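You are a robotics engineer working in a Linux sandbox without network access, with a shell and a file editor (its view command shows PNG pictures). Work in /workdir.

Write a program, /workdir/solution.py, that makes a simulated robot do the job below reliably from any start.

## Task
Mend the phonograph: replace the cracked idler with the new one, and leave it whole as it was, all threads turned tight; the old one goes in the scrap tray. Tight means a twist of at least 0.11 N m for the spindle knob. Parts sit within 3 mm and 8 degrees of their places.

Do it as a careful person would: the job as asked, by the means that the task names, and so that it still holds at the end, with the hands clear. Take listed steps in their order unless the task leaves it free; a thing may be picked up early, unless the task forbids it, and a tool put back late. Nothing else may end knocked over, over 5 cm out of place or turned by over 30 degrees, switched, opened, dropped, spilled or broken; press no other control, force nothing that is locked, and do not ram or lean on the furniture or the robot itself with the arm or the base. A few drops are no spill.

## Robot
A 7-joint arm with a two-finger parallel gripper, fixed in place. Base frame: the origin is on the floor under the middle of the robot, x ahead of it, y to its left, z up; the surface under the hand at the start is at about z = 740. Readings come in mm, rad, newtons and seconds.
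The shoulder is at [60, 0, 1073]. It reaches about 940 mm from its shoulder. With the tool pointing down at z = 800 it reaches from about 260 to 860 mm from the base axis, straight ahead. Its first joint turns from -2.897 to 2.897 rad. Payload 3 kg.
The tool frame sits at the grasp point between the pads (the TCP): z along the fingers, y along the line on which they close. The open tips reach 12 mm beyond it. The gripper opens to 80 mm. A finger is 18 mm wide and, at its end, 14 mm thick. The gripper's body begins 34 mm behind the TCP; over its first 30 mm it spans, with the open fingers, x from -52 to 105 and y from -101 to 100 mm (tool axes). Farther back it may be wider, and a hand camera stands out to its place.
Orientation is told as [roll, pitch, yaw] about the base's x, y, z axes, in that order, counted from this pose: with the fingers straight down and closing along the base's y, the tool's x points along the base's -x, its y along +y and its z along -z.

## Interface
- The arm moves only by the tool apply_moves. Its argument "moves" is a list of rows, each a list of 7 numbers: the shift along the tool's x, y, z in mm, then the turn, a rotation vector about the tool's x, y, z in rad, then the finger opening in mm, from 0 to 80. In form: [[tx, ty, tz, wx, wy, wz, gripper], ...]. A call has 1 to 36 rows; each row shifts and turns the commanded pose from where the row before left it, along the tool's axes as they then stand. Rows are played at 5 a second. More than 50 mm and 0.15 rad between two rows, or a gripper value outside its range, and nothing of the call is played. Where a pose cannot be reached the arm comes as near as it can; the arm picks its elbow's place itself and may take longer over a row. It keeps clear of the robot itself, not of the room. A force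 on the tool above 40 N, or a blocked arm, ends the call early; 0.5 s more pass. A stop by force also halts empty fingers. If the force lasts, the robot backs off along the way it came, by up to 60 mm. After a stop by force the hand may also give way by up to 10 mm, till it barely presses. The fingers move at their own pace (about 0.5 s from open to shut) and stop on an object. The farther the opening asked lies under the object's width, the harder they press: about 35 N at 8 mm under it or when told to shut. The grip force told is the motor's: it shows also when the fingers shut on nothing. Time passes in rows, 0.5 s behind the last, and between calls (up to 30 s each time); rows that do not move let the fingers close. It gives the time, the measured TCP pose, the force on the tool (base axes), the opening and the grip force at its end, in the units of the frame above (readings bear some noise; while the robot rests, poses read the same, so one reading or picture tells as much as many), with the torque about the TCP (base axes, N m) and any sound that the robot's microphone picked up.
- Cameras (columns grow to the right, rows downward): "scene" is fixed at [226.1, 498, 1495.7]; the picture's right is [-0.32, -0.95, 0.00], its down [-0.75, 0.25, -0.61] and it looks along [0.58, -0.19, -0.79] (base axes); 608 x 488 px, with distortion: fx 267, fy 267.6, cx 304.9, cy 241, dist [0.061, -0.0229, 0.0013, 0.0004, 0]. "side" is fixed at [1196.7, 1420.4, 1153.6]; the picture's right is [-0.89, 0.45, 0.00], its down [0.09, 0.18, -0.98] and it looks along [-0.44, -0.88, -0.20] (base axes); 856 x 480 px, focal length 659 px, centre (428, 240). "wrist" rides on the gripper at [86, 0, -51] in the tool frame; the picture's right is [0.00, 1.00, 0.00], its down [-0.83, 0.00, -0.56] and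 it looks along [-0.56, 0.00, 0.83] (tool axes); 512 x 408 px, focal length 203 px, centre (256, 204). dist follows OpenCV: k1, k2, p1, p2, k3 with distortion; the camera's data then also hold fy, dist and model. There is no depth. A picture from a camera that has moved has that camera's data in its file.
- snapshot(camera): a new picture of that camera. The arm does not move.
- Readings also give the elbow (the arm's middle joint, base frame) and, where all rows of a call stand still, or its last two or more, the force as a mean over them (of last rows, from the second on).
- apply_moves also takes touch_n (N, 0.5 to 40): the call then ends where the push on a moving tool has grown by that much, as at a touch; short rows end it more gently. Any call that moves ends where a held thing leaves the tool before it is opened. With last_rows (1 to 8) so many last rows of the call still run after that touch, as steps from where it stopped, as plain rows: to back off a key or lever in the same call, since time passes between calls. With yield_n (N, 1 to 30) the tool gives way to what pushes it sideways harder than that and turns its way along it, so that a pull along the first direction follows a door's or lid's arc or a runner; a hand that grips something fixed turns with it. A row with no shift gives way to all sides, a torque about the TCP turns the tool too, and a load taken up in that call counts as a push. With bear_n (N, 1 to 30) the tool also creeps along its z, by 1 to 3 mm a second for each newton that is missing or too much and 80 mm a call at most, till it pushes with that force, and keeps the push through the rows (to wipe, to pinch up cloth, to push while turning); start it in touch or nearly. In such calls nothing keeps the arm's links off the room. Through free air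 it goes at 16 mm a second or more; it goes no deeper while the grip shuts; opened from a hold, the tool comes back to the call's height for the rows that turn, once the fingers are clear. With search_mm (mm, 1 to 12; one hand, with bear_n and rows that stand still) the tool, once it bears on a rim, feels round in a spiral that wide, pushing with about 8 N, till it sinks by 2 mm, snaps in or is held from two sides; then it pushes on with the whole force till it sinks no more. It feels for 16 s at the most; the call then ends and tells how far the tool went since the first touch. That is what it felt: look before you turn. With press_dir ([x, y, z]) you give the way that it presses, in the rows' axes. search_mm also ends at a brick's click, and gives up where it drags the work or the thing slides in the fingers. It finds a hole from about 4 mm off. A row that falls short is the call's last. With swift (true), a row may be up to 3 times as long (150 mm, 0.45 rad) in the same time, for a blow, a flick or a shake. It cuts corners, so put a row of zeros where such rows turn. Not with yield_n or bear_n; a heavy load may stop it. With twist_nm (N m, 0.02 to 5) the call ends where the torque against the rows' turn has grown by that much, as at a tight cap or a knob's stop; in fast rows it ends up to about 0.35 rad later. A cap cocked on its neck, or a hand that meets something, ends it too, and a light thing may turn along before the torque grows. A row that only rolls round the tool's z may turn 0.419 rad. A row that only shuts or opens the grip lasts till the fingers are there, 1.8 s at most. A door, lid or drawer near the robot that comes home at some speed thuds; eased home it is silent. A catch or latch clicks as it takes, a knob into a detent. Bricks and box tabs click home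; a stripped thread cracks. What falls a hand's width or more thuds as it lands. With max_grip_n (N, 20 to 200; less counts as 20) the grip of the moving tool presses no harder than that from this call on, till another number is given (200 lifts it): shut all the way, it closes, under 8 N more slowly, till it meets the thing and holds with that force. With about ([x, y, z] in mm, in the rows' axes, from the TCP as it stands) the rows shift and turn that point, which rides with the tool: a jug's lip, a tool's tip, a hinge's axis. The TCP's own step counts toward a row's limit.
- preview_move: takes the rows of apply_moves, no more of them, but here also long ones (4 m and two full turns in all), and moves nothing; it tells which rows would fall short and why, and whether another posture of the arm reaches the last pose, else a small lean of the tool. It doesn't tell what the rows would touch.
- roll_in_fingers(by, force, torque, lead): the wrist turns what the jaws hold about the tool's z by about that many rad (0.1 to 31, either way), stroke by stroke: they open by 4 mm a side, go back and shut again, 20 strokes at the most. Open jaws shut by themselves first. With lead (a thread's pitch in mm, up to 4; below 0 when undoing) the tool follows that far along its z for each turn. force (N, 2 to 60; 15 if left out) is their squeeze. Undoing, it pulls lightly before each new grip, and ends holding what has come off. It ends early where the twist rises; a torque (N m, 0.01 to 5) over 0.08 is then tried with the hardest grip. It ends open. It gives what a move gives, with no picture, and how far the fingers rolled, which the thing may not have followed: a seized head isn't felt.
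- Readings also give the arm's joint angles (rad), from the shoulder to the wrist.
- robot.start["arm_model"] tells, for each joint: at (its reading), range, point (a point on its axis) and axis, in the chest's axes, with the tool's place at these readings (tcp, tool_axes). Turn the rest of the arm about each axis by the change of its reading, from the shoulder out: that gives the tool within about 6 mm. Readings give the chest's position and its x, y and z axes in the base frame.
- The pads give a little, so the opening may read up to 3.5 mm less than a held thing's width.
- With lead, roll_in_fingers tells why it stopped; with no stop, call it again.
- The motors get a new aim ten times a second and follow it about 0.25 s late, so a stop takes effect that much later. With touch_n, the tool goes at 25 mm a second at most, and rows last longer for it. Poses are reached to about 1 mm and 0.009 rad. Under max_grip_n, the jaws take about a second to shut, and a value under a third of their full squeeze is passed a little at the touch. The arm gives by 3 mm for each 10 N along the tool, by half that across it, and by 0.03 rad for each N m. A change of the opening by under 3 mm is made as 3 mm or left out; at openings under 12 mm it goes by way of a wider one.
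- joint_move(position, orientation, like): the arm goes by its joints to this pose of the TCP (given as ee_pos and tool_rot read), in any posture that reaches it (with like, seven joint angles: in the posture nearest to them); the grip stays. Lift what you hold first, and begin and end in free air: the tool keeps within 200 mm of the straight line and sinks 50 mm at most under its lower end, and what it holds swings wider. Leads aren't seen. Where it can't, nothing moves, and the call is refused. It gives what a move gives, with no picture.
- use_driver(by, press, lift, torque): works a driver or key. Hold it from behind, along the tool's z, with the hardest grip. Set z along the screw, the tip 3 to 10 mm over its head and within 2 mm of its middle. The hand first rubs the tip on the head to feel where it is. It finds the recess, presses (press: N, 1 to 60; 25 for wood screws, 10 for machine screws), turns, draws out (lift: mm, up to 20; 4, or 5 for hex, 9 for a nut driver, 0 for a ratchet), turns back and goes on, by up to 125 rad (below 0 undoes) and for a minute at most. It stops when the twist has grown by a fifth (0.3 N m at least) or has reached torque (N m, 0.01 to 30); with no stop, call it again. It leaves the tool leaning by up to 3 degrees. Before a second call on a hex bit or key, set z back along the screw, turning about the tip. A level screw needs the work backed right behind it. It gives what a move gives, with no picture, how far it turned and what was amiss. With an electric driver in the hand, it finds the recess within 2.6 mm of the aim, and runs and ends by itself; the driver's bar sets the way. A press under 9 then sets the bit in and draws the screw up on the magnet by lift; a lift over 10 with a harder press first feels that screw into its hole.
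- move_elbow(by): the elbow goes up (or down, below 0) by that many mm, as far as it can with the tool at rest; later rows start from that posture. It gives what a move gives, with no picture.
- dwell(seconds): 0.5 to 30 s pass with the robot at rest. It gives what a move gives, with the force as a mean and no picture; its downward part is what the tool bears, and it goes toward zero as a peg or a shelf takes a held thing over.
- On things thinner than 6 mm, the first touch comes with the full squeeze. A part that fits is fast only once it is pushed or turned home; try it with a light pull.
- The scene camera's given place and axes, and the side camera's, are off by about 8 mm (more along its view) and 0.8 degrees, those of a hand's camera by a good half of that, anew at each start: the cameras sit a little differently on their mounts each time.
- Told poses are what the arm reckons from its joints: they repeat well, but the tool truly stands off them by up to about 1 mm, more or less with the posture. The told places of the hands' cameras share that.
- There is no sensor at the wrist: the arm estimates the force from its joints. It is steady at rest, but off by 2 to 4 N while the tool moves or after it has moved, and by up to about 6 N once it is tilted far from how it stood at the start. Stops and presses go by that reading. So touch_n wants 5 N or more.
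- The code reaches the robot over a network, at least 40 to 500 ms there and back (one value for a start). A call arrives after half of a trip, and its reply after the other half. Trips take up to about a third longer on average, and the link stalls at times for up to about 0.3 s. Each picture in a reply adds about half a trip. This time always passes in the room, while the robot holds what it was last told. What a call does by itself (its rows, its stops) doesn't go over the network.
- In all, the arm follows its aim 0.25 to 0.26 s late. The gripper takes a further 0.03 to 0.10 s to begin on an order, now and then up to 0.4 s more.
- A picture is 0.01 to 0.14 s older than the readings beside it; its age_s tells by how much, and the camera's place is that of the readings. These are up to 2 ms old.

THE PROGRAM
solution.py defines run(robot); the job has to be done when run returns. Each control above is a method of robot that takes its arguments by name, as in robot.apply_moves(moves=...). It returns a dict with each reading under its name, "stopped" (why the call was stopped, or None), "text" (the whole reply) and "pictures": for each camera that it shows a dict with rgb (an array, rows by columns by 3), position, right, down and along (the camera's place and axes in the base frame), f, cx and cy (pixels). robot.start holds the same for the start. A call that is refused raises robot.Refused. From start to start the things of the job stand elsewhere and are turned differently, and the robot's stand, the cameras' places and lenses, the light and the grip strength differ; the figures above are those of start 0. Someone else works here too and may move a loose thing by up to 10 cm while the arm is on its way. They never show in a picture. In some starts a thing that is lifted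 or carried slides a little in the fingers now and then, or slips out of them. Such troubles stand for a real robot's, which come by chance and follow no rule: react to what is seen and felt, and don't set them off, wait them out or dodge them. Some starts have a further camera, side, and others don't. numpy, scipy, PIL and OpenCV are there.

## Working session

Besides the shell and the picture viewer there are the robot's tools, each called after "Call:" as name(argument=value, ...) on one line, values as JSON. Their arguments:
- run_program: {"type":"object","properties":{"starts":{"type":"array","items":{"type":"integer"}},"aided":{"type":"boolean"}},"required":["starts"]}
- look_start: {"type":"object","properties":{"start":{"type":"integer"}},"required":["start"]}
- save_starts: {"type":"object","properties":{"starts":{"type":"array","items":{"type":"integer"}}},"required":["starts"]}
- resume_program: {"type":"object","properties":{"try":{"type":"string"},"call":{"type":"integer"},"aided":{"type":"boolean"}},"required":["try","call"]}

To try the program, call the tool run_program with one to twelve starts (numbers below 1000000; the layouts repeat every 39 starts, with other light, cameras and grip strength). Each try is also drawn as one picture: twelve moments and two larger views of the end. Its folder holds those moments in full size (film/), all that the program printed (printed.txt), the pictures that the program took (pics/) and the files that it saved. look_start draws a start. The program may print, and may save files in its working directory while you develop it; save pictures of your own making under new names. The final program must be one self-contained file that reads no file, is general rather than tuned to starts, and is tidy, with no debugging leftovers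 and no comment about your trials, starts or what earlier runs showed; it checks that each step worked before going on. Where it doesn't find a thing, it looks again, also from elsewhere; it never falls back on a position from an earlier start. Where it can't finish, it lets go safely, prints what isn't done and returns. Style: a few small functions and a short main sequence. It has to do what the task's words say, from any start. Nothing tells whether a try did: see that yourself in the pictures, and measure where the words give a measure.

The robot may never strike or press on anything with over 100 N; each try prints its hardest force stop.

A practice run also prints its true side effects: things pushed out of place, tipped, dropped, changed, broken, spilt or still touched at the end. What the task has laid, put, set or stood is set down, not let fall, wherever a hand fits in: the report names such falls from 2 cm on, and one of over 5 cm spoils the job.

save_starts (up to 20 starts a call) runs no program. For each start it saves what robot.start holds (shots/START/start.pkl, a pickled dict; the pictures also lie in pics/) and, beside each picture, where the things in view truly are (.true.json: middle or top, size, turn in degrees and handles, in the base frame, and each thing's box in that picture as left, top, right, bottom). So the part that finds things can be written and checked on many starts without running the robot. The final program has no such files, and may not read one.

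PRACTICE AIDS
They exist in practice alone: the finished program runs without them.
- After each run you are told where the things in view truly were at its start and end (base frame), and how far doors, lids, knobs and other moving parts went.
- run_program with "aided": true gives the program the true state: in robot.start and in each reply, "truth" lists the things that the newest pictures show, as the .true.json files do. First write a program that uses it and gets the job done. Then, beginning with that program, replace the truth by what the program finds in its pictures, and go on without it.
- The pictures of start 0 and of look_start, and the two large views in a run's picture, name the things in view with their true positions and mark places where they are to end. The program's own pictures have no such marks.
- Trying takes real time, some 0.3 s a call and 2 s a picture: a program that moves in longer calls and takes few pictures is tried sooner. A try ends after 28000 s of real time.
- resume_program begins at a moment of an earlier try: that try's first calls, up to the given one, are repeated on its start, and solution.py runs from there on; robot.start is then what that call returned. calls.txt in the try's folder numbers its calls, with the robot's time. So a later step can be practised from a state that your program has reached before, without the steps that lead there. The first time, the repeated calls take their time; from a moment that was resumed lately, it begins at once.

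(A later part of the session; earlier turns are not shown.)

View /workdir/pics/z.png

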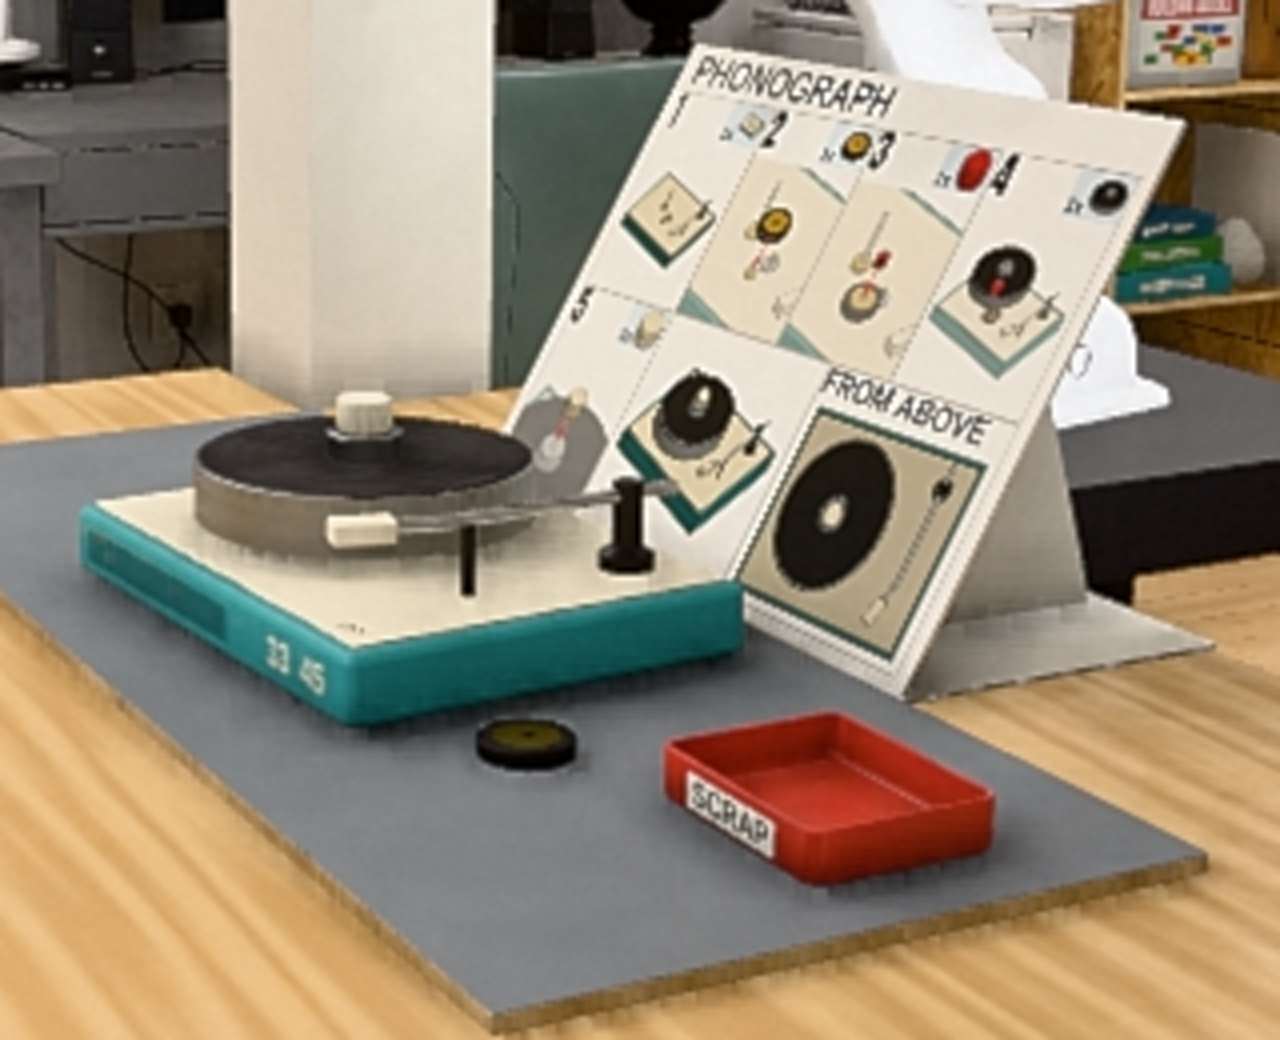

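View /workdir/pics/m_scene.png

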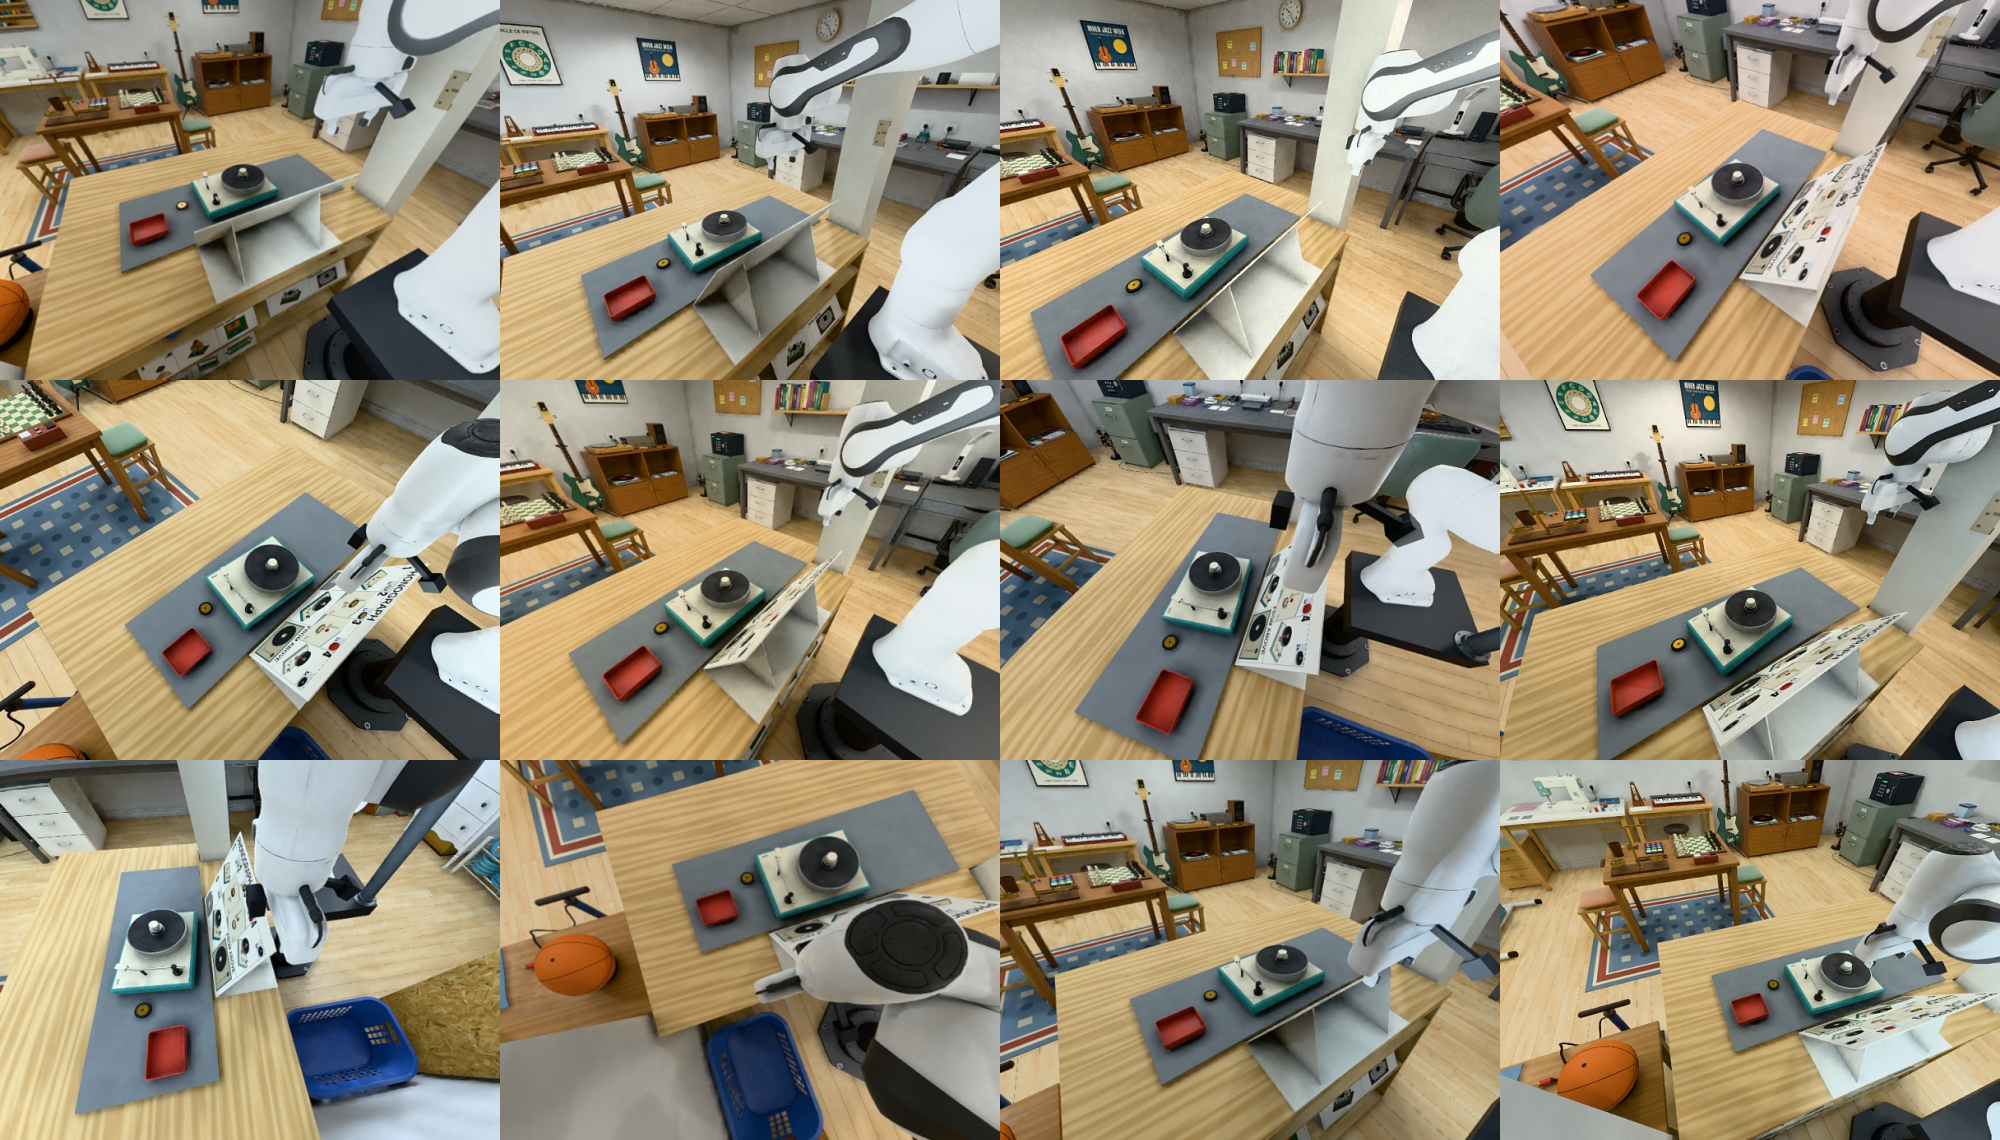

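```bash
cd /workdir; cat > lib0.py <<'E'
import numpy as np, cv2, pickle
from scipy.spatial.transform import Rotation as Rot
R0=np.diag([-1.,1.,-1.])
def ori(yaw=0,pitch=0,roll=0): return Rot.from_euler('xyz',[roll,pitch,yaw]).as_matrix()@R0
class Arm:
    def __init__(s,robot):
        s.r=robot; s.last=robot.start; s.g=80.; s.n=0
    @property
    def p(s): return np.array(s.last['ee_pos'],float)
    @property
    def R(s): return Rot.from_euler('xyz',s.last['tool_rot']).as_matrix()@R0
    def log(s,tag):
        l=s.last
        print(tag,'t',l['clock'],'p',l['ee_pos'],'r',l['tool_rot'],'F',l['wrist_force'],'M',l['moment'],'w',l['grip_width'],l['finger_force'],'stop',l['stopped'],'q',l['joint angles'],'pics',list(l.get('pictures',{})))
    def go(s,p,R=None,g=None,step=40,astep=0.14,**kw):
        if g is not None: s.g=g
        p0,Ra=s.p,s.R
        R=Ra if R is None else R
        rv=Rot.from_matrix(Ra.T@R).as_rotvec()
        d=np.array(p,float)-p0
        n=int(max(1,np.ceil(np.linalg.norm(d)/step),np.ceil(np.linalg.norm(rv)/astep)))
        rows=[];Rc=Ra
        for i in range(n):
            rows.append([*(Rc.T@d/n),*(rv/n),s.g]); Rc=Rc@Rot.from_rotvec(rv/n).as_matrix()
        for i in range(0,n,36):
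            s.last=s.r.apply_moves(moves=[[float(v) for v in r] for r in rows[i:i+36]],**kw)
            if s.last['stopped']: break
        s.log('go %s'%np.round(p,1))
        return s.last
    def grip(s,g,n=1,**kw):
        s.g=g
        s.last=s.r.apply_moves(moves=[[0,0,0,0,0,0,g]]*n,**kw); s.log('grip'); return s.last
    def snap(s,name,cam='wrist'):
        r=s.r.snapshot(camera=cam)
        pic=r['pictures'][cam]
        pickle.dump(dict(pic=pic,ee=s.last['ee_pos'],rot=s.last['tool_rot'],truth=r.get('truth')),open(name+'.pkl','wb'))
        cv2.imwrite(name+'.png',pic['rgb'][:,:,::-1])
        return r
E
cat lib0.py > solution.py; cat >> solution.py <<'E'
def run(robot):
    a=Arm(robot)
    print(robot.start['truth'])
    a.go([560,200,1080],ori(0))
    print(a.last['text']); print(a.last.keys())
    a.go([520,275,1080],ori(1.57))
    a.go([470,275,1020],ori(3.1))
    r=a.snap('leaf0'); print(r['text'],r.keys())
    a.go([450,200,990],ori(3.1,0.2))
    a.snap('leaf1')
    a.go([450,350,990],ori(3.1,0.2))
    a.snap('leaf2')
    a.go([470,350,930],ori(3.1,0.2))
    a.snap('leaf3')
    a.go([470,200,930],ori(3.1,0.2))
    a.snap('leaf4')
    a.go([628,243,980],ori(1.57))
    a.go([628,243,980],ori(0))
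    a.snap('k0')
    a.go([628,243,880],ori(0))
    a.snap('k1')
    a.go([667,485,900],ori(0))
    a.snap('i0')
    a.go([667,485,800],ori(1.57))
    a.snap('i1')
E
```

```text
(no output)
```

Call:
run_program(starts=[0], aided=true)

```text
start 0: the program ran to its end; ended at 30 s after 21 calls; force stops 0; side effects: none; picture: runs/003_start0/film.png
truly, at the start (base frame, mm): phonograph case middle [630.0, 284.0, 797.0], turned 94.0 degrees; new idler middle [667.0, 485.0, 753.0], turned 90.0 degrees; phonograph platter middle [628.0, 243.0, 814.0], turned 94.0 degrees; spindle knob middle [628.0, 243.0, 844.0], turned 94.0 degrees; scrap tray top [597.0, 605.0, 753.0], turned 90.0 degrees; phonograph leaflet middle [372.0, 275.0, 873.0], turned 90.0 degrees; project board middle [637.0, 275.0, 744.0], turned 90.0 degrees
truly, at the end (base frame, mm): phonograph case middle [630.0, 284.0, 797.0], turned 94.0 degrees; new idler middle [667.0, 485.0, 753.0], turned 90.0 degrees; phonograph platter middle [628.0, 243.0, 814.0], turned 94.0 degrees; spindle knob middle [628.0, 243.0, 844.0], turned 94.0 degrees; scrap tray top [597.0, 605.0, 753.0], turned 90.0 degrees; scrap tray middle [597.0, 605.0, 761.0], turned 90.0 degrees; project board middle [637.0, 275.0, 744.0], turned 90.0 degrees; phonograph leaflet middle [372.0, 275.0, 873.0], turned 90.0 degrees
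[0.0, 1.0, 0.0], [0.0, 0.0, 1.0]]
dict_keys(['stopped', 'text', 'clock', 'ee_pos', 'tool_rot', 'wrist_force', 'moment', 'grip_width', 'finger_force', 'joint angles', 'elbow', "joints allow a turn about the tool's z of", 'chest position', 'chest axes', 'truth', 'pictures'])
go [ 520  275 1080] t 4.9 p [519.7, 274.6, 1080.0] r [0.002, 0.0, 1.566] F [-0.5, 0.8, -1.4] M [-0.22, 0.2, -0.05] w 80.0 0.1 stop None q [0.401, -0.042, 0.134, 2.094, 0.007, 1.091, -1.033] pics []
go [ 470  275 1020] t 7.9 p [470.5, 275.1, 1020.1] r [-0.007, 0.0, 3.105] F [1.9, 0.7, 0.0] M [-0.17, 0.19, 0.13] w 80.0 0.0 stop None q [0.469, -0.101, 0.119, 2.327, 0.023, 0.909, -2.531] pics []
taken dict_keys(['stopped', 'text', 'taken', 'truth', 'pictures'])
go [450 200 990] t 9.6 p [448.9, 199.8, 989.5] r [-0.004, 0.199, 3.096] F [-1.2, 1.8, -0.6] M [-0.21, 0.0, -0.05] w 80.0 0.0 stop None q [0.405, -0.284, 0.091, 2.665, -0.133, 0.592, -2.498] pics []
go [450 350 990] t 11.7 p [450.7, 350.1, 989.2] r [0.009, 0.204, 3.096] F [-0.4, -0.2, -0.6] M [-0.24, 0.01, 0.14] w 80.0 0.1 stop None q [0.487, -0.017, 0.272, 2.356, -0.237, 0.679, -2.159] pics []
go [470 350 930] t 13.2 p [469.6, 350.5, 929.7] r [0.0, 0.197, 3.102] F [-1.4, -0.3, 0.1] M [-0.18, -0.2, 0.11] w 80.0 0.0 stop None q [0.471, 0.138, 0.25, 2.344, -0.33, 0.543, -2.114] pics []
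go [470 200 930] t 15.0 p [470.6, 199.7, 929.7] r [-0.003, 0.199, 3.103] F [0.5, 0.8, -0.2] M [-0.21, 0.15, 0.0] w 80.0 0.0 stop None q [0.323, -0.086, 0.134, 2.646, -0.201, 0.41, -2.468] pics []
go [628 243 980] t 18.5 p [628.3, 243.1, 980.6] r [0.0, 0.002, 1.567] F [-1.1, 2.3, -0.7] M [-0.24, -0.13, -0.09] w 80.0 0.0 stop None q [0.326, 0.304, 0.084, 1.908, -0.031, 0.932, -1.141] pics []
go [628 243 980] t 21.6 p [627.9, 243.1, 979.2] r [0.001, -0.004, 0.003] F [-1.6, 1.1, -2.3] M [-0.21, -0.12, -0.11] w 80.0 0.1 stop None q [0.529, 0.304, -0.133, 1.915, 0.049, 0.925, 0.368] pics []
go [628 243 880] t 23.4 p [627.6, 243.2, 880.5] r [0.002, 0.0, 0.003] F [-0.1, 0.8, 0.2] M [-0.27, -0.02, 0.09] w 80.0 0.1 stop None q [0.511, 0.459, -0.112, 1.96, 0.077, 0.726, 0.351] pics []
go [667 485 900] t 26.0 p [667.9, 484.2, 898.8] r [-0.003, 0.001, 0.0] F [-1.1, 0.1, -1.1] M [-0.08, -0.14, 0.04] w 80.0 0.0 stop None q [0.7, 0.956, -0.045, 1.037, 0.04, 1.154, 0.656] pics []
go [667 485 800] t 29.5 p [666.3, 484.7, 800.4] r [0.0, 0.002, 1.571] F [-2.1, 2.4, -0.2] M [-0.29, -0.24, 0.12] w 80.0 0.1 stop None q [0.557, 1.115, 0.202, 1.023, -0.215, 1.021, -0.812] pics []
```

```bash
cd /workdir; ls runs/003_start0 runs/003_start0/*/; head -c 3000 runs/003_start0/printed.txt; cat runs/003_start0/calls.txt | head; cat > mont.py <<'E'
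import sys,cv2,numpy as np
out=sys.argv[1]; cols=int(sys.argv[2]); sc=float(sys.argv[3]); fs=sys.argv[4:]
ims=[cv2.resize(cv2.imread(f),None,fx=sc,fy=sc,interpolation=cv2.INTER_CUBIC if sc>1 else cv2.INTER_AREA) for f in fs]
h=max(i.shape[0] for i in ims); w=max(i.shape[1] for i in ims)
ims=[cv2.copyMakeBorder(i,0,h-i.shape[0],0,w-i.shape[1],0) for i in ims]
while len(ims)%cols: ims.append(ims[0]*0)
cv2.imwrite(out,np.vstack([np.hstack(ims[i:i+cols]) for i in range(0,len(ims),cols)]))
E
R=runs/003_start0; python3 mont.py pics/a.png 2 1.8 $R/leaf0.png $R/leaf2.png $R/leaf3.png $R/leaf4.png;  python3 mont.py pics/b.png 2 1.8 $R/k0.png $R/k1.png $R/i0.png $R/i1.png
```

```text
runs/003_start0:
calls.txt
film
film.png
i0.pkl
i0.png
i1.pkl
i1.png
k0.pkl
k0.png
k1.pkl
k1.png
leaf0.pkl
leaf0.png
leaf1.pkl
leaf1.png
leaf2.pkl
leaf2.png
leaf3.pkl
leaf3.png
leaf4.pkl
leaf4.png
pics
printed.txt
solution.py

runs/003_start0/film/:
00_0s.png
01_8s.png
02_8s.png
03_13s.png
04_13s.png
05_18s.png
06_18s.png
07_24s.png
08_24s.png
09_29s.png
10_29s.png
11_30s.png

runs/003_start0/pics/:
000_scene.json
000_scene.png
000_side.json
000_side.png
000_wrist.json
000_wrist.png
005_wrist.json
005_wrist.png
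007_wrist.json
007_wrist.png
009_wrist.json
009_wrist.png
012_wrist.json
012_wrist.png
014_wrist.json
014_wrist.png
018_wrist.json
018_wrist.png
020_wrist.json
020_wrist.png
023_wrist.json
023_wrist.png
026_wrist.json
026_wrist.png
[{'name': 'phonograph case', 'centre': [630.0, 284.0, 797.0], 'size': [290.0, 220.0, 97.0], 'yaw': 94.0, 'tilt': 0, 'foot_top_z': [749.0, 846.0]}, {'name': 'new idler', 'centre': [667.0, 485.0, 753.0], 'size': [44.0, 44.0, 9.0], 'yaw': 90.0, 'tilt': 0, 'foot_top_z': [749.0, 758.0]}, {'name': 'phonograph platter', 'centre': [628.0, 243.0, 814.0], 'size': [175.0, 175.0, 43.0], 'yaw': 94.0, 'tilt': 0, 'foot_top_z': [793.0, 836.0]}, {'name': 'spindle knob', 'centre': [628.0, 243.0, 844.0], 'size': [28.0, 28.0, 16.0], 'yaw': 94.0, 'tilt': 0, 'foot_top_z': [836.0, 852.0]}, {'name': 'scrap tray', 'top': [597.0, 605.0, 753.0], 'size': [104.0, 84.0], 'yaw': 90.0}, {'name': 'phonograph leaflet', 'centre': [372.0, 275.0, 873.0], 'size': [420.0, 193.0, 265.0], 'yaw': 90.0, 'tilt': 0, 'foot_top_z': [740.0, 1005.0]}, {'name': 'project board', 'centre': [637.0, 275.0, 744.0], 'size': [840.0, 320.0, 9.0], 'yaw': 90.0, 'tilt': 0, 'foot_top_z': [740.0, 749.0]}]
go [ 560  200 1080] t 1.8 p [560.1, 200.6, 1079.7] r [-0.003, 0.0, 0.005] F [-1.0, 0.2, 0.3] M [-0.04, -0.02, -0.07] w 80.0 0.0 stop None q [0.309, -0.031, 0.072, 2.082, -0.002, 1.093, 0.377] pics []
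clock: 1.8
ee_pos: [560.1, 200.6, 1079.7]
tool_rot: [-0.003, 0.0, 0.005]
wrist_force: [-1.0, 0.2, 0.3]
moment: [-0.04, -0.02, -0.07]
grip_width: 80.0
finger_force: 0.0
joint angles: [0.309, -0.031, 0.072, 2.082, -0.002, 1.093, 0.377]
elbow: [126.9, 28.1, 1391.0]
joints allow a turn about the tool's z of: [1.571, -4.014]
chest position: [-0.1, -0.0, 1073.1]
chest axes: [[1.0, 0.0, 0.0], [0.0, 1.0, 0.0], [0.0, 0.0, 1.0]]
dict_keys(['stopped', 'text', 'clock', 'ee_pos', 'tool_rot', 'wrist_force', 'moment', 'grip_width', 'finger_force', 'joint angles', 'elbow', "joints allow a turn about the tool's z of", 'chest position', 'chest axes', 'truth', 'pictures'])
go [ 520  275 1080] t 4.9 p [519.7, 274.6, 1080.0] r [0.002, 0.0, 1.566] F [-0.5, 0.8, -1.4] M [-0.22, 0.2, -0.05] w 80.0 0.1 stop None q [0.401, -0.042, 0.134, 2.094, 0.007, 1.091, -1.033] pics []
go [ 470  275 1020] t 7.9 p [470.5, 275.1, 1020.1] r [-0.007, 0.0, 3.105] F [1.9, 0.7, 0.0] M [-0.17, 0.19, 0.13] w 80.0 0.0 stop None q [0.469, -0.101, 0.119, 2.327, 0.023, 0.909, -2.531] pics []
taken dict_keys(['stopped', 'text', 'taken', 'truth', 'pictures'])
go [450 200 990] t 9.6 p [448.9, 199.8, 989.5] r [-0.004, 0.199, 3.096] F [-1.2, 1.8, -0.6] M [-0.21, 0.0, -0.05] w 80.0 0.0 stop None q [0.405, -0.284, 0.091, 2.665, -0.133, 0.592, -2.498] pics []
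go [450 350 990] t 11.7 p [450.7, 350.1, 989.2] r [0.009, 0.204, 3.096] F [-0.4, -0.2, -0.6] M [-0.24, 0.01, 0.14] w 80.0 0.1 stop None q [0.487, -0.017, 0.272, 2.356, -0.237, 0.679, -2.159] pics []
go [470 350 930] t 13.2 p [469.6, 350.5, 929.7] r [0.0, 0.197, 3.102] F [-1.4, -0.3, 0.1] M [-0.18, -0.2, 0.11] w 80.0 0.0 stop None q [0.471, 0.138, 0.25, 2.344, -0.33, 0.543, -2.114] pics []
go [470 200 930] t 15.0 p [470.6, 199.7, 929.7] r [-0.003, 0.199, 3.103] F [0.5, 0.8, -0.2] M [-0.21, 0.15, 0.0] w 80.0 0.0 sto1 1.8 s apply_moves
2 4.9 s apply_moves
3 7.9 s apply_moves
4 8.1 s snapshot
5 9.6 s apply_moves
6 9.9 s snapshot
7 11.7 s apply_moves
8 11.9 s snapshot
9 13.2 s apply_moves
10 13.4 s snapshot
```

View /workdir/pics/a.png

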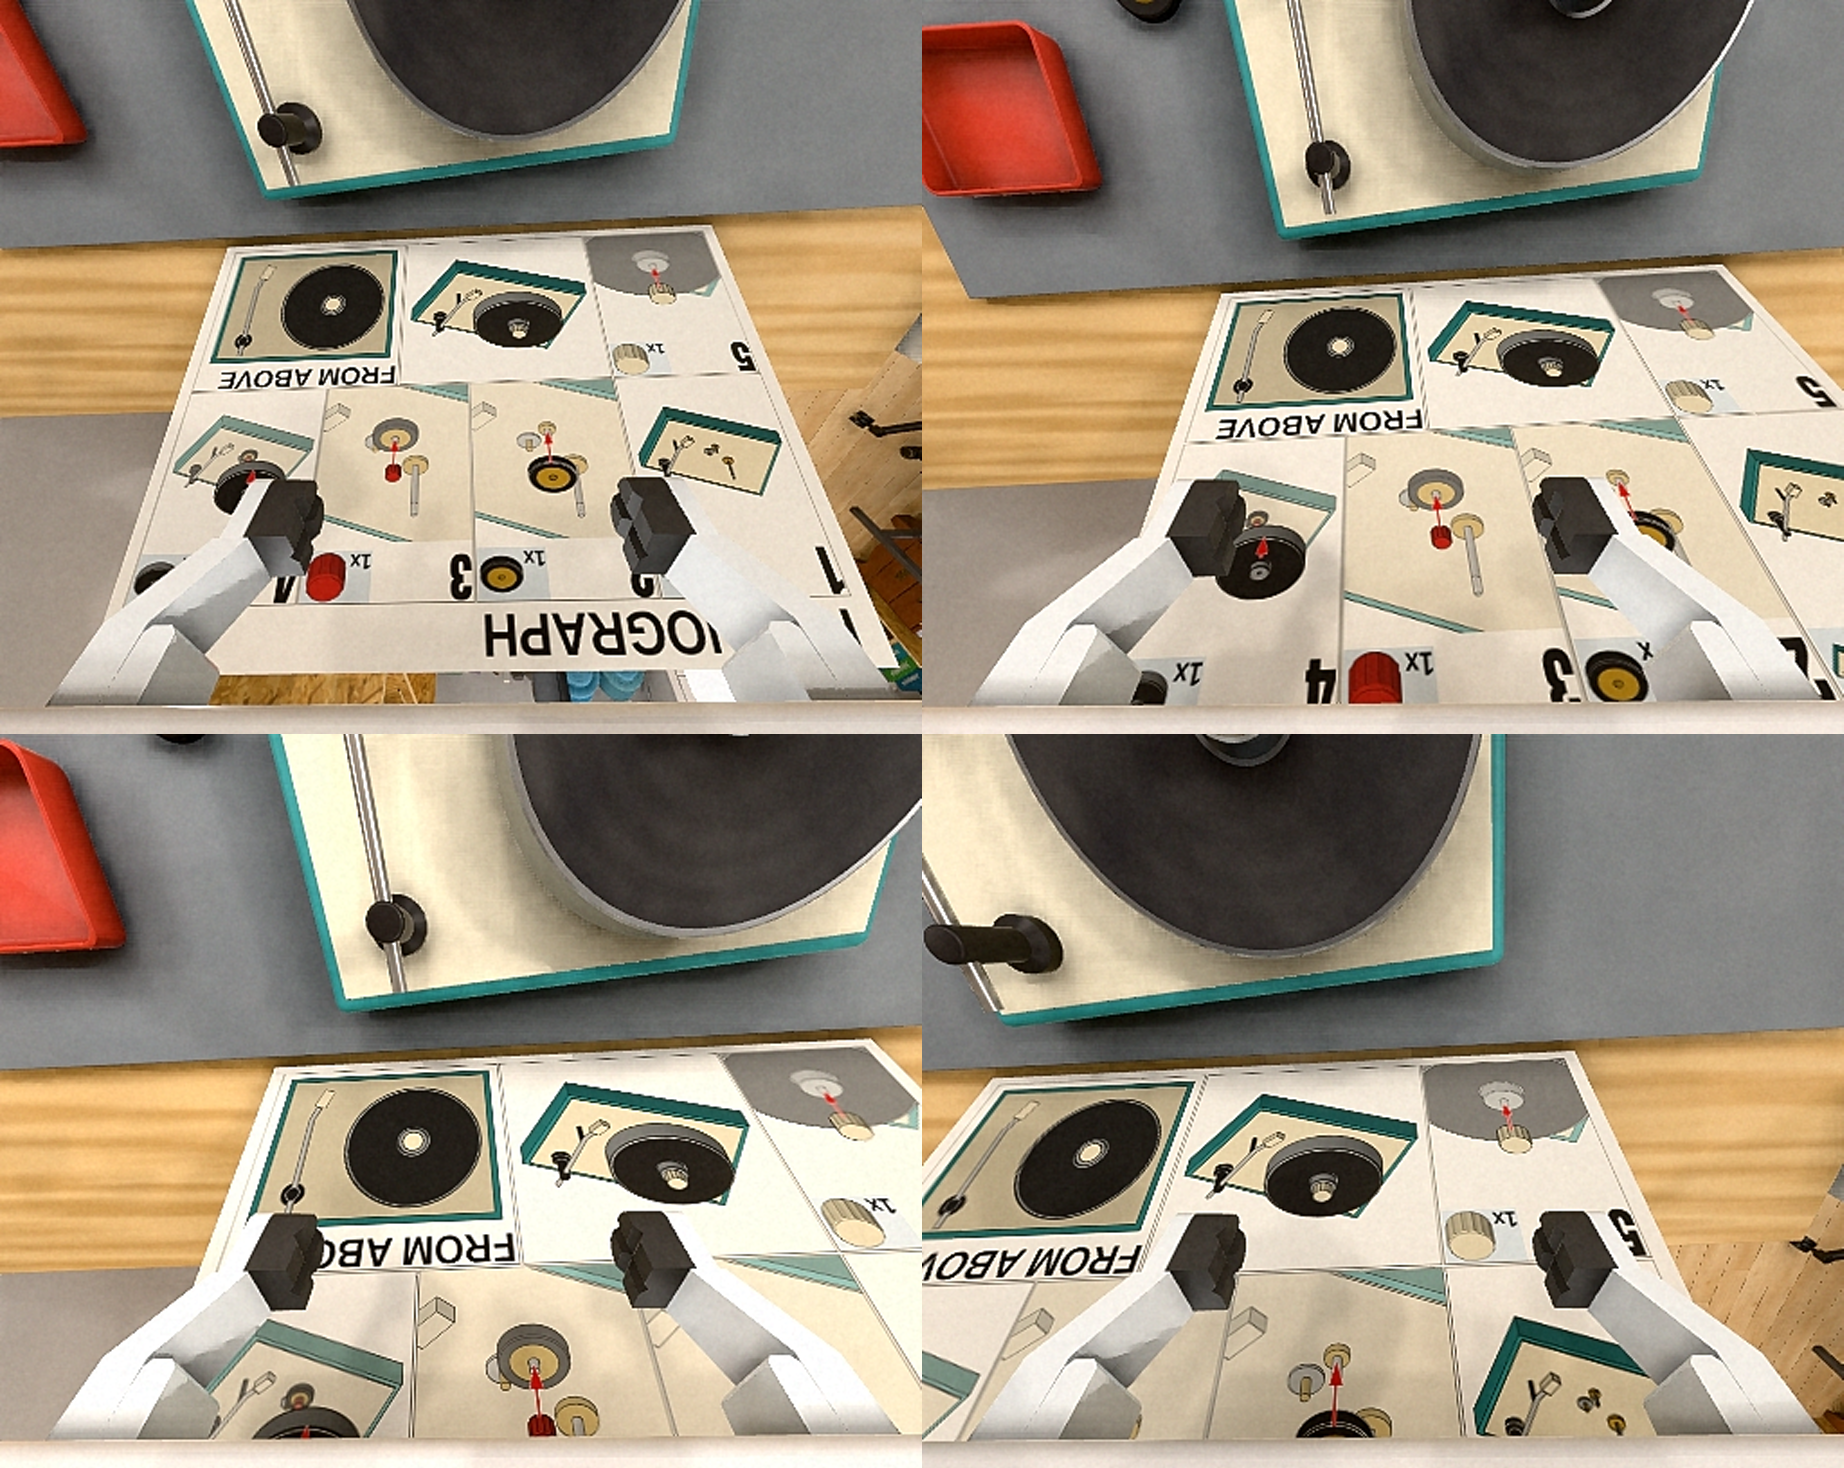

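View /workdir/pics/b.png

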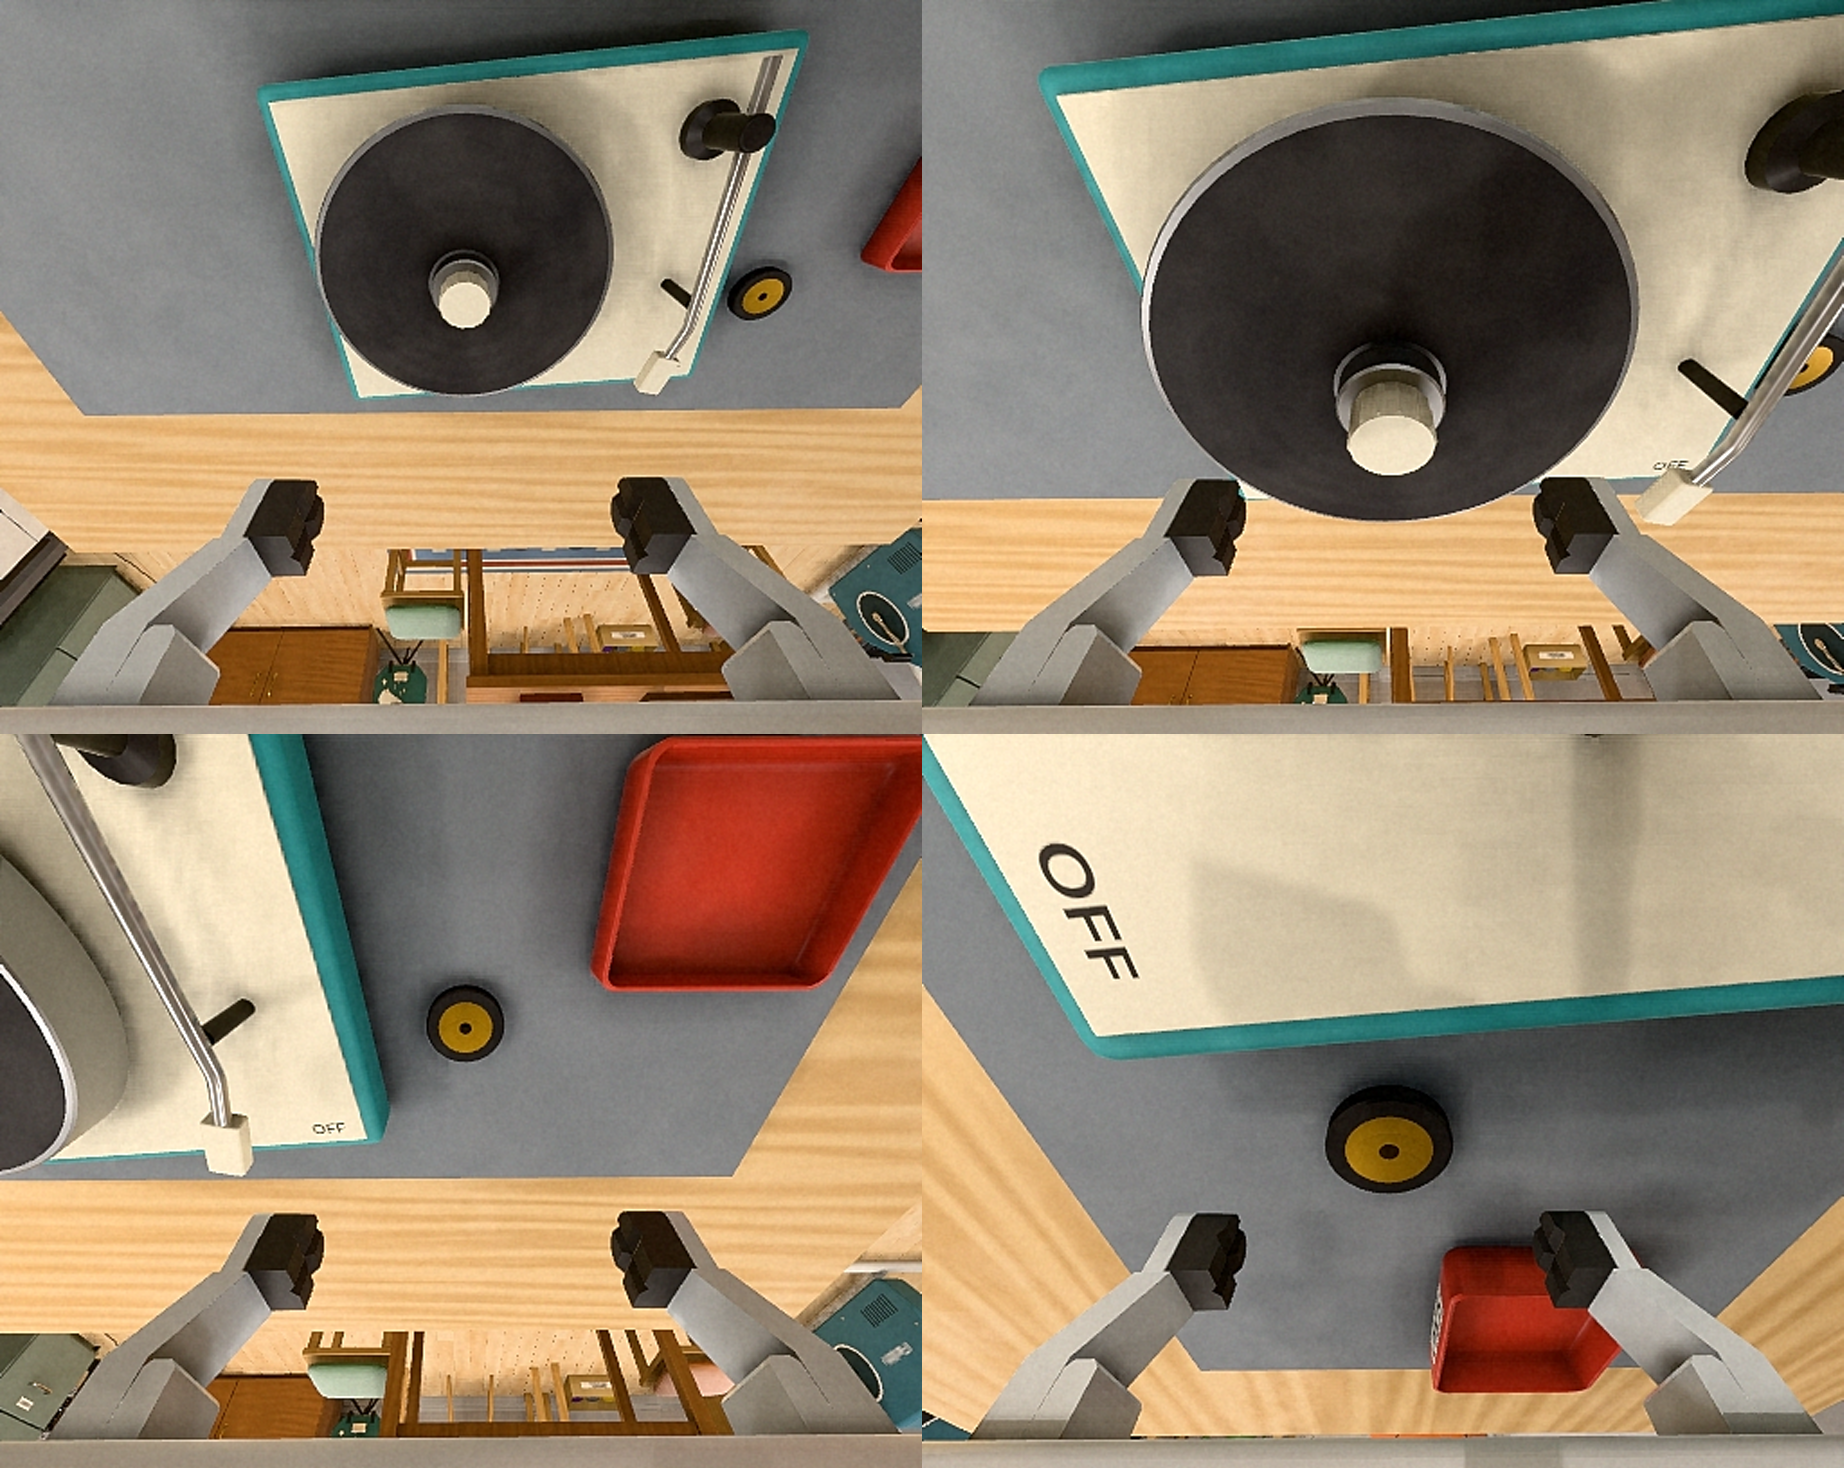

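```bash
cd /workdir; cat lib0.py > solution.py; cat >> solution.py <<'E'
def run(robot):
    a=Arm(robot)
    a.go([560,200,1080],ori(0))
    a.go([628,243,900],ori(0),g=44)
    a.go([628,243,849.5],ori(0),step=10,touch_n=8)
    a.go([628,243,849.5],ori(0))
    a.snap('k0')
    for i in range(3):
        a.last=robot.roll_in_fingers(by=-15,lead=-1.5,force=30)
        print(a.last['text']); a.log('roll')
        a.snap('k1%d'%i)
        if a.last['finger_force']>3: break
E
```

```text
(no output)
```

Call:
run_program(starts=[0], aided=true)

```text
start 0: the program ran to its end; ended at 186 s after 11 calls; force stops 0; side effects: rp knob is still touched; picture: runs/004_start0/film.png
truly, at the start (base frame, mm): phonograph case middle [630.0, 284.0, 797.0], turned 94.0 degrees; new idler middle [667.0, 485.0, 753.0], turned 90.0 degrees; phonograph platter middle [628.0, 243.0, 814.0], turned 94.0 degrees; spindle knob middle [628.0, 243.0, 844.0], turned 94.0 degrees; scrap tray top [597.0, 605.0, 753.0], turned 90.0 degrees; phonograph leaflet middle [372.0, 275.0, 873.0], turned 90.0 degrees; project board middle [637.0, 275.0, 744.0], turned 90.0 degrees
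truly, at the end (base frame, mm): phonograph case middle [630.0, 284.0, 797.0], turned 94.0 degrees; new idler middle [667.0, 485.0, 753.0], turned 90.0 degrees; phonograph platter middle [628.0, 243.0, 814.0], turned 94.0 degrees; spindle knob middle [628.0, 243.0, 855.0], turned 167.0 degrees; scrap tray top [597.0, 605.0, 753.0], turned 90.0 degrees; project board middle [637.0, 275.0, 744.0], turned 90.0 degrees; phonograph leaflet middle [372.0, 275.0, 873.0], turned 90.0 degrees; scrap tray middle [597.0, 605.0, 761.0], turned 90.0 degrees
, 242.7, 901.3] r [0.005, 0.001, -0.004] F [-2.9, 0.9, -2.0] M [-0.21, -0.28, -0.03] w 43.9 0.1 stop None q [0.328, 0.419, 0.079, 1.96, -0.037, 0.764, 0.431] pics []
go [628.  243.  849.5] t 6.3 p [628.6, 243.3, 849.5] r [-0.002, 0.004, -0.003] F [0.3, 1.4, -0.3] M [-0.27, 0.07, 0.24] w 43.9 0.0 stop None q [0.339, 0.52, 0.068, 1.953, -0.054, 0.675, 0.443] pics []
go [628.  243.  849.5] t 7.4 p [628.1, 242.4, 849.4] r [-0.005, -0.004, 0.005] F [0.7, 1.4, 0.9] M [-0.35, 0.03, -0.08] w 43.9 0.0 stop None q [0.34, 0.515, 0.066, 1.962, -0.063, 0.663, 0.442] pics []
clock: 79.0
ee_pos: [627.2, 244.5, 855.9]
tool_rot: [-0.004, 0.0, 2.435]
wrist_force: [-1.6, 0.3, -2.5]
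mean force: [-1.62, 0.31, -2.44]
moment: [-0.1, -0.09, 0.04]
grip_width: 42.1
finger_force: 0.0
joint angles: [-0.089, 0.574, 0.518, 1.948, -0.417, 0.723, -1.758]
elbow: [293.9, 19.9, 1299.1]
chest position: [-0.2, -0.0, 1073.1]
chest axes: [[1.0, 0.0, 0.0], [0.0, 1.0, 0.0], [0.0, 0.0, 1.0]]
fingers rolled: -14.992
strokes: 7
roll t 79.0 p [627.2, 244.5, 855.9] r [-0.004, 0.0, 2.435] F [-1.6, 0.3, -2.5] M [-0.1, -0.09, 0.04] w 42.1 0.0 stop None q [-0.089, 0.574, 0.518, 1.948, -0.417, 0.723, -1.758] pics []
clock: 141.8
ee_pos: [627.6, 244.6, 861.5]
tool_rot: [-0.003, -0.007, -1.925]
wrist_force: [-0.1, 0.8, 0.7]
mean force: [-0.19, 0.74, 0.61]
moment: [-0.16, 0.02, 0.08]
grip_width: 42.0
finger_force: 0.0
joint angles: [-0.374, 0.712, 0.845, 1.913, -0.709, 0.855, -3.506]
elbow: [313.2, -33.1, 1275.9]
chest position: [-0.2, -0.0, 1073.1]
chest axes: [[1.0, 0.0, 0.0], [0.0, 1.0, 0.0], [0.0, 0.0, 1.0]]
fingers rolled: -14.486
strokes: 6
roll t 141.8 p [627.6, 244.6, 861.5] r [-0.003, -0.007, -1.925] F [-0.1, 0.8, 0.7] M [-0.16, 0.02, 0.08] w 42.0 0.0 stop None q [-0.374, 0.712, 0.845, 1.913, -0.709, 0.855, -3.506] pics []
clock: 185.8
ee_pos: [627.4, 244.3, 869.6]
tool_rot: [0.011, -0.014, -1.924]
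wrist_force: [-1.3, 0.0, -2.4]
moment: [-0.09, -0.02, -0.06]
grip_width: 26.8
finger_force: 27.1
joint angles: [-0.367, 0.684, 0.841, 1.918, -0.698, 0.859, -3.51]
elbow: [308.2, -29.0, 1283.0]
chest position: [-0.2, -0.0, 1073.1]
chest axes: [[1.0, 0.0, 0.0], [0.0, 1.0, 0.0], [0.0, 0.0, 1.0]]
fingers rolled: -9.425
strokes: 4
stopped: it has come off its thread and is still held
roll t 185.8 p [627.4, 244.3, 869.6] r [0.011, -0.014, -1.924] F [-1.3, 0.0, -2.4] M [-0.09, -0.02, -0.06] w 26.8 27.1 stop it has come off its thread and is still held q [-0.367, 0.684, 0.841, 1.918, -0.698, 0.859, -3.51] pics []
```

```bash
cd /workdir; R=runs/004_start0; cat $R/calls.txt; python3 mont.py pics/a.png 2 1.8 $R/k0.png $R/k10.png $R/k11.png $R/k12.png
```

```text
1 1.8 s apply_moves
2 3.5 s apply_moves
3 6.3 s apply_moves
4 7.4 s apply_moves
5 7.6 s snapshot
6 79.0 s roll_in_fingers
7 79.3 s snapshot
8 141.8 s roll_in_fingers
9 142.0 s snapshot
10 185.8 s roll_in_fingers
11 186.0 s snapshot
```

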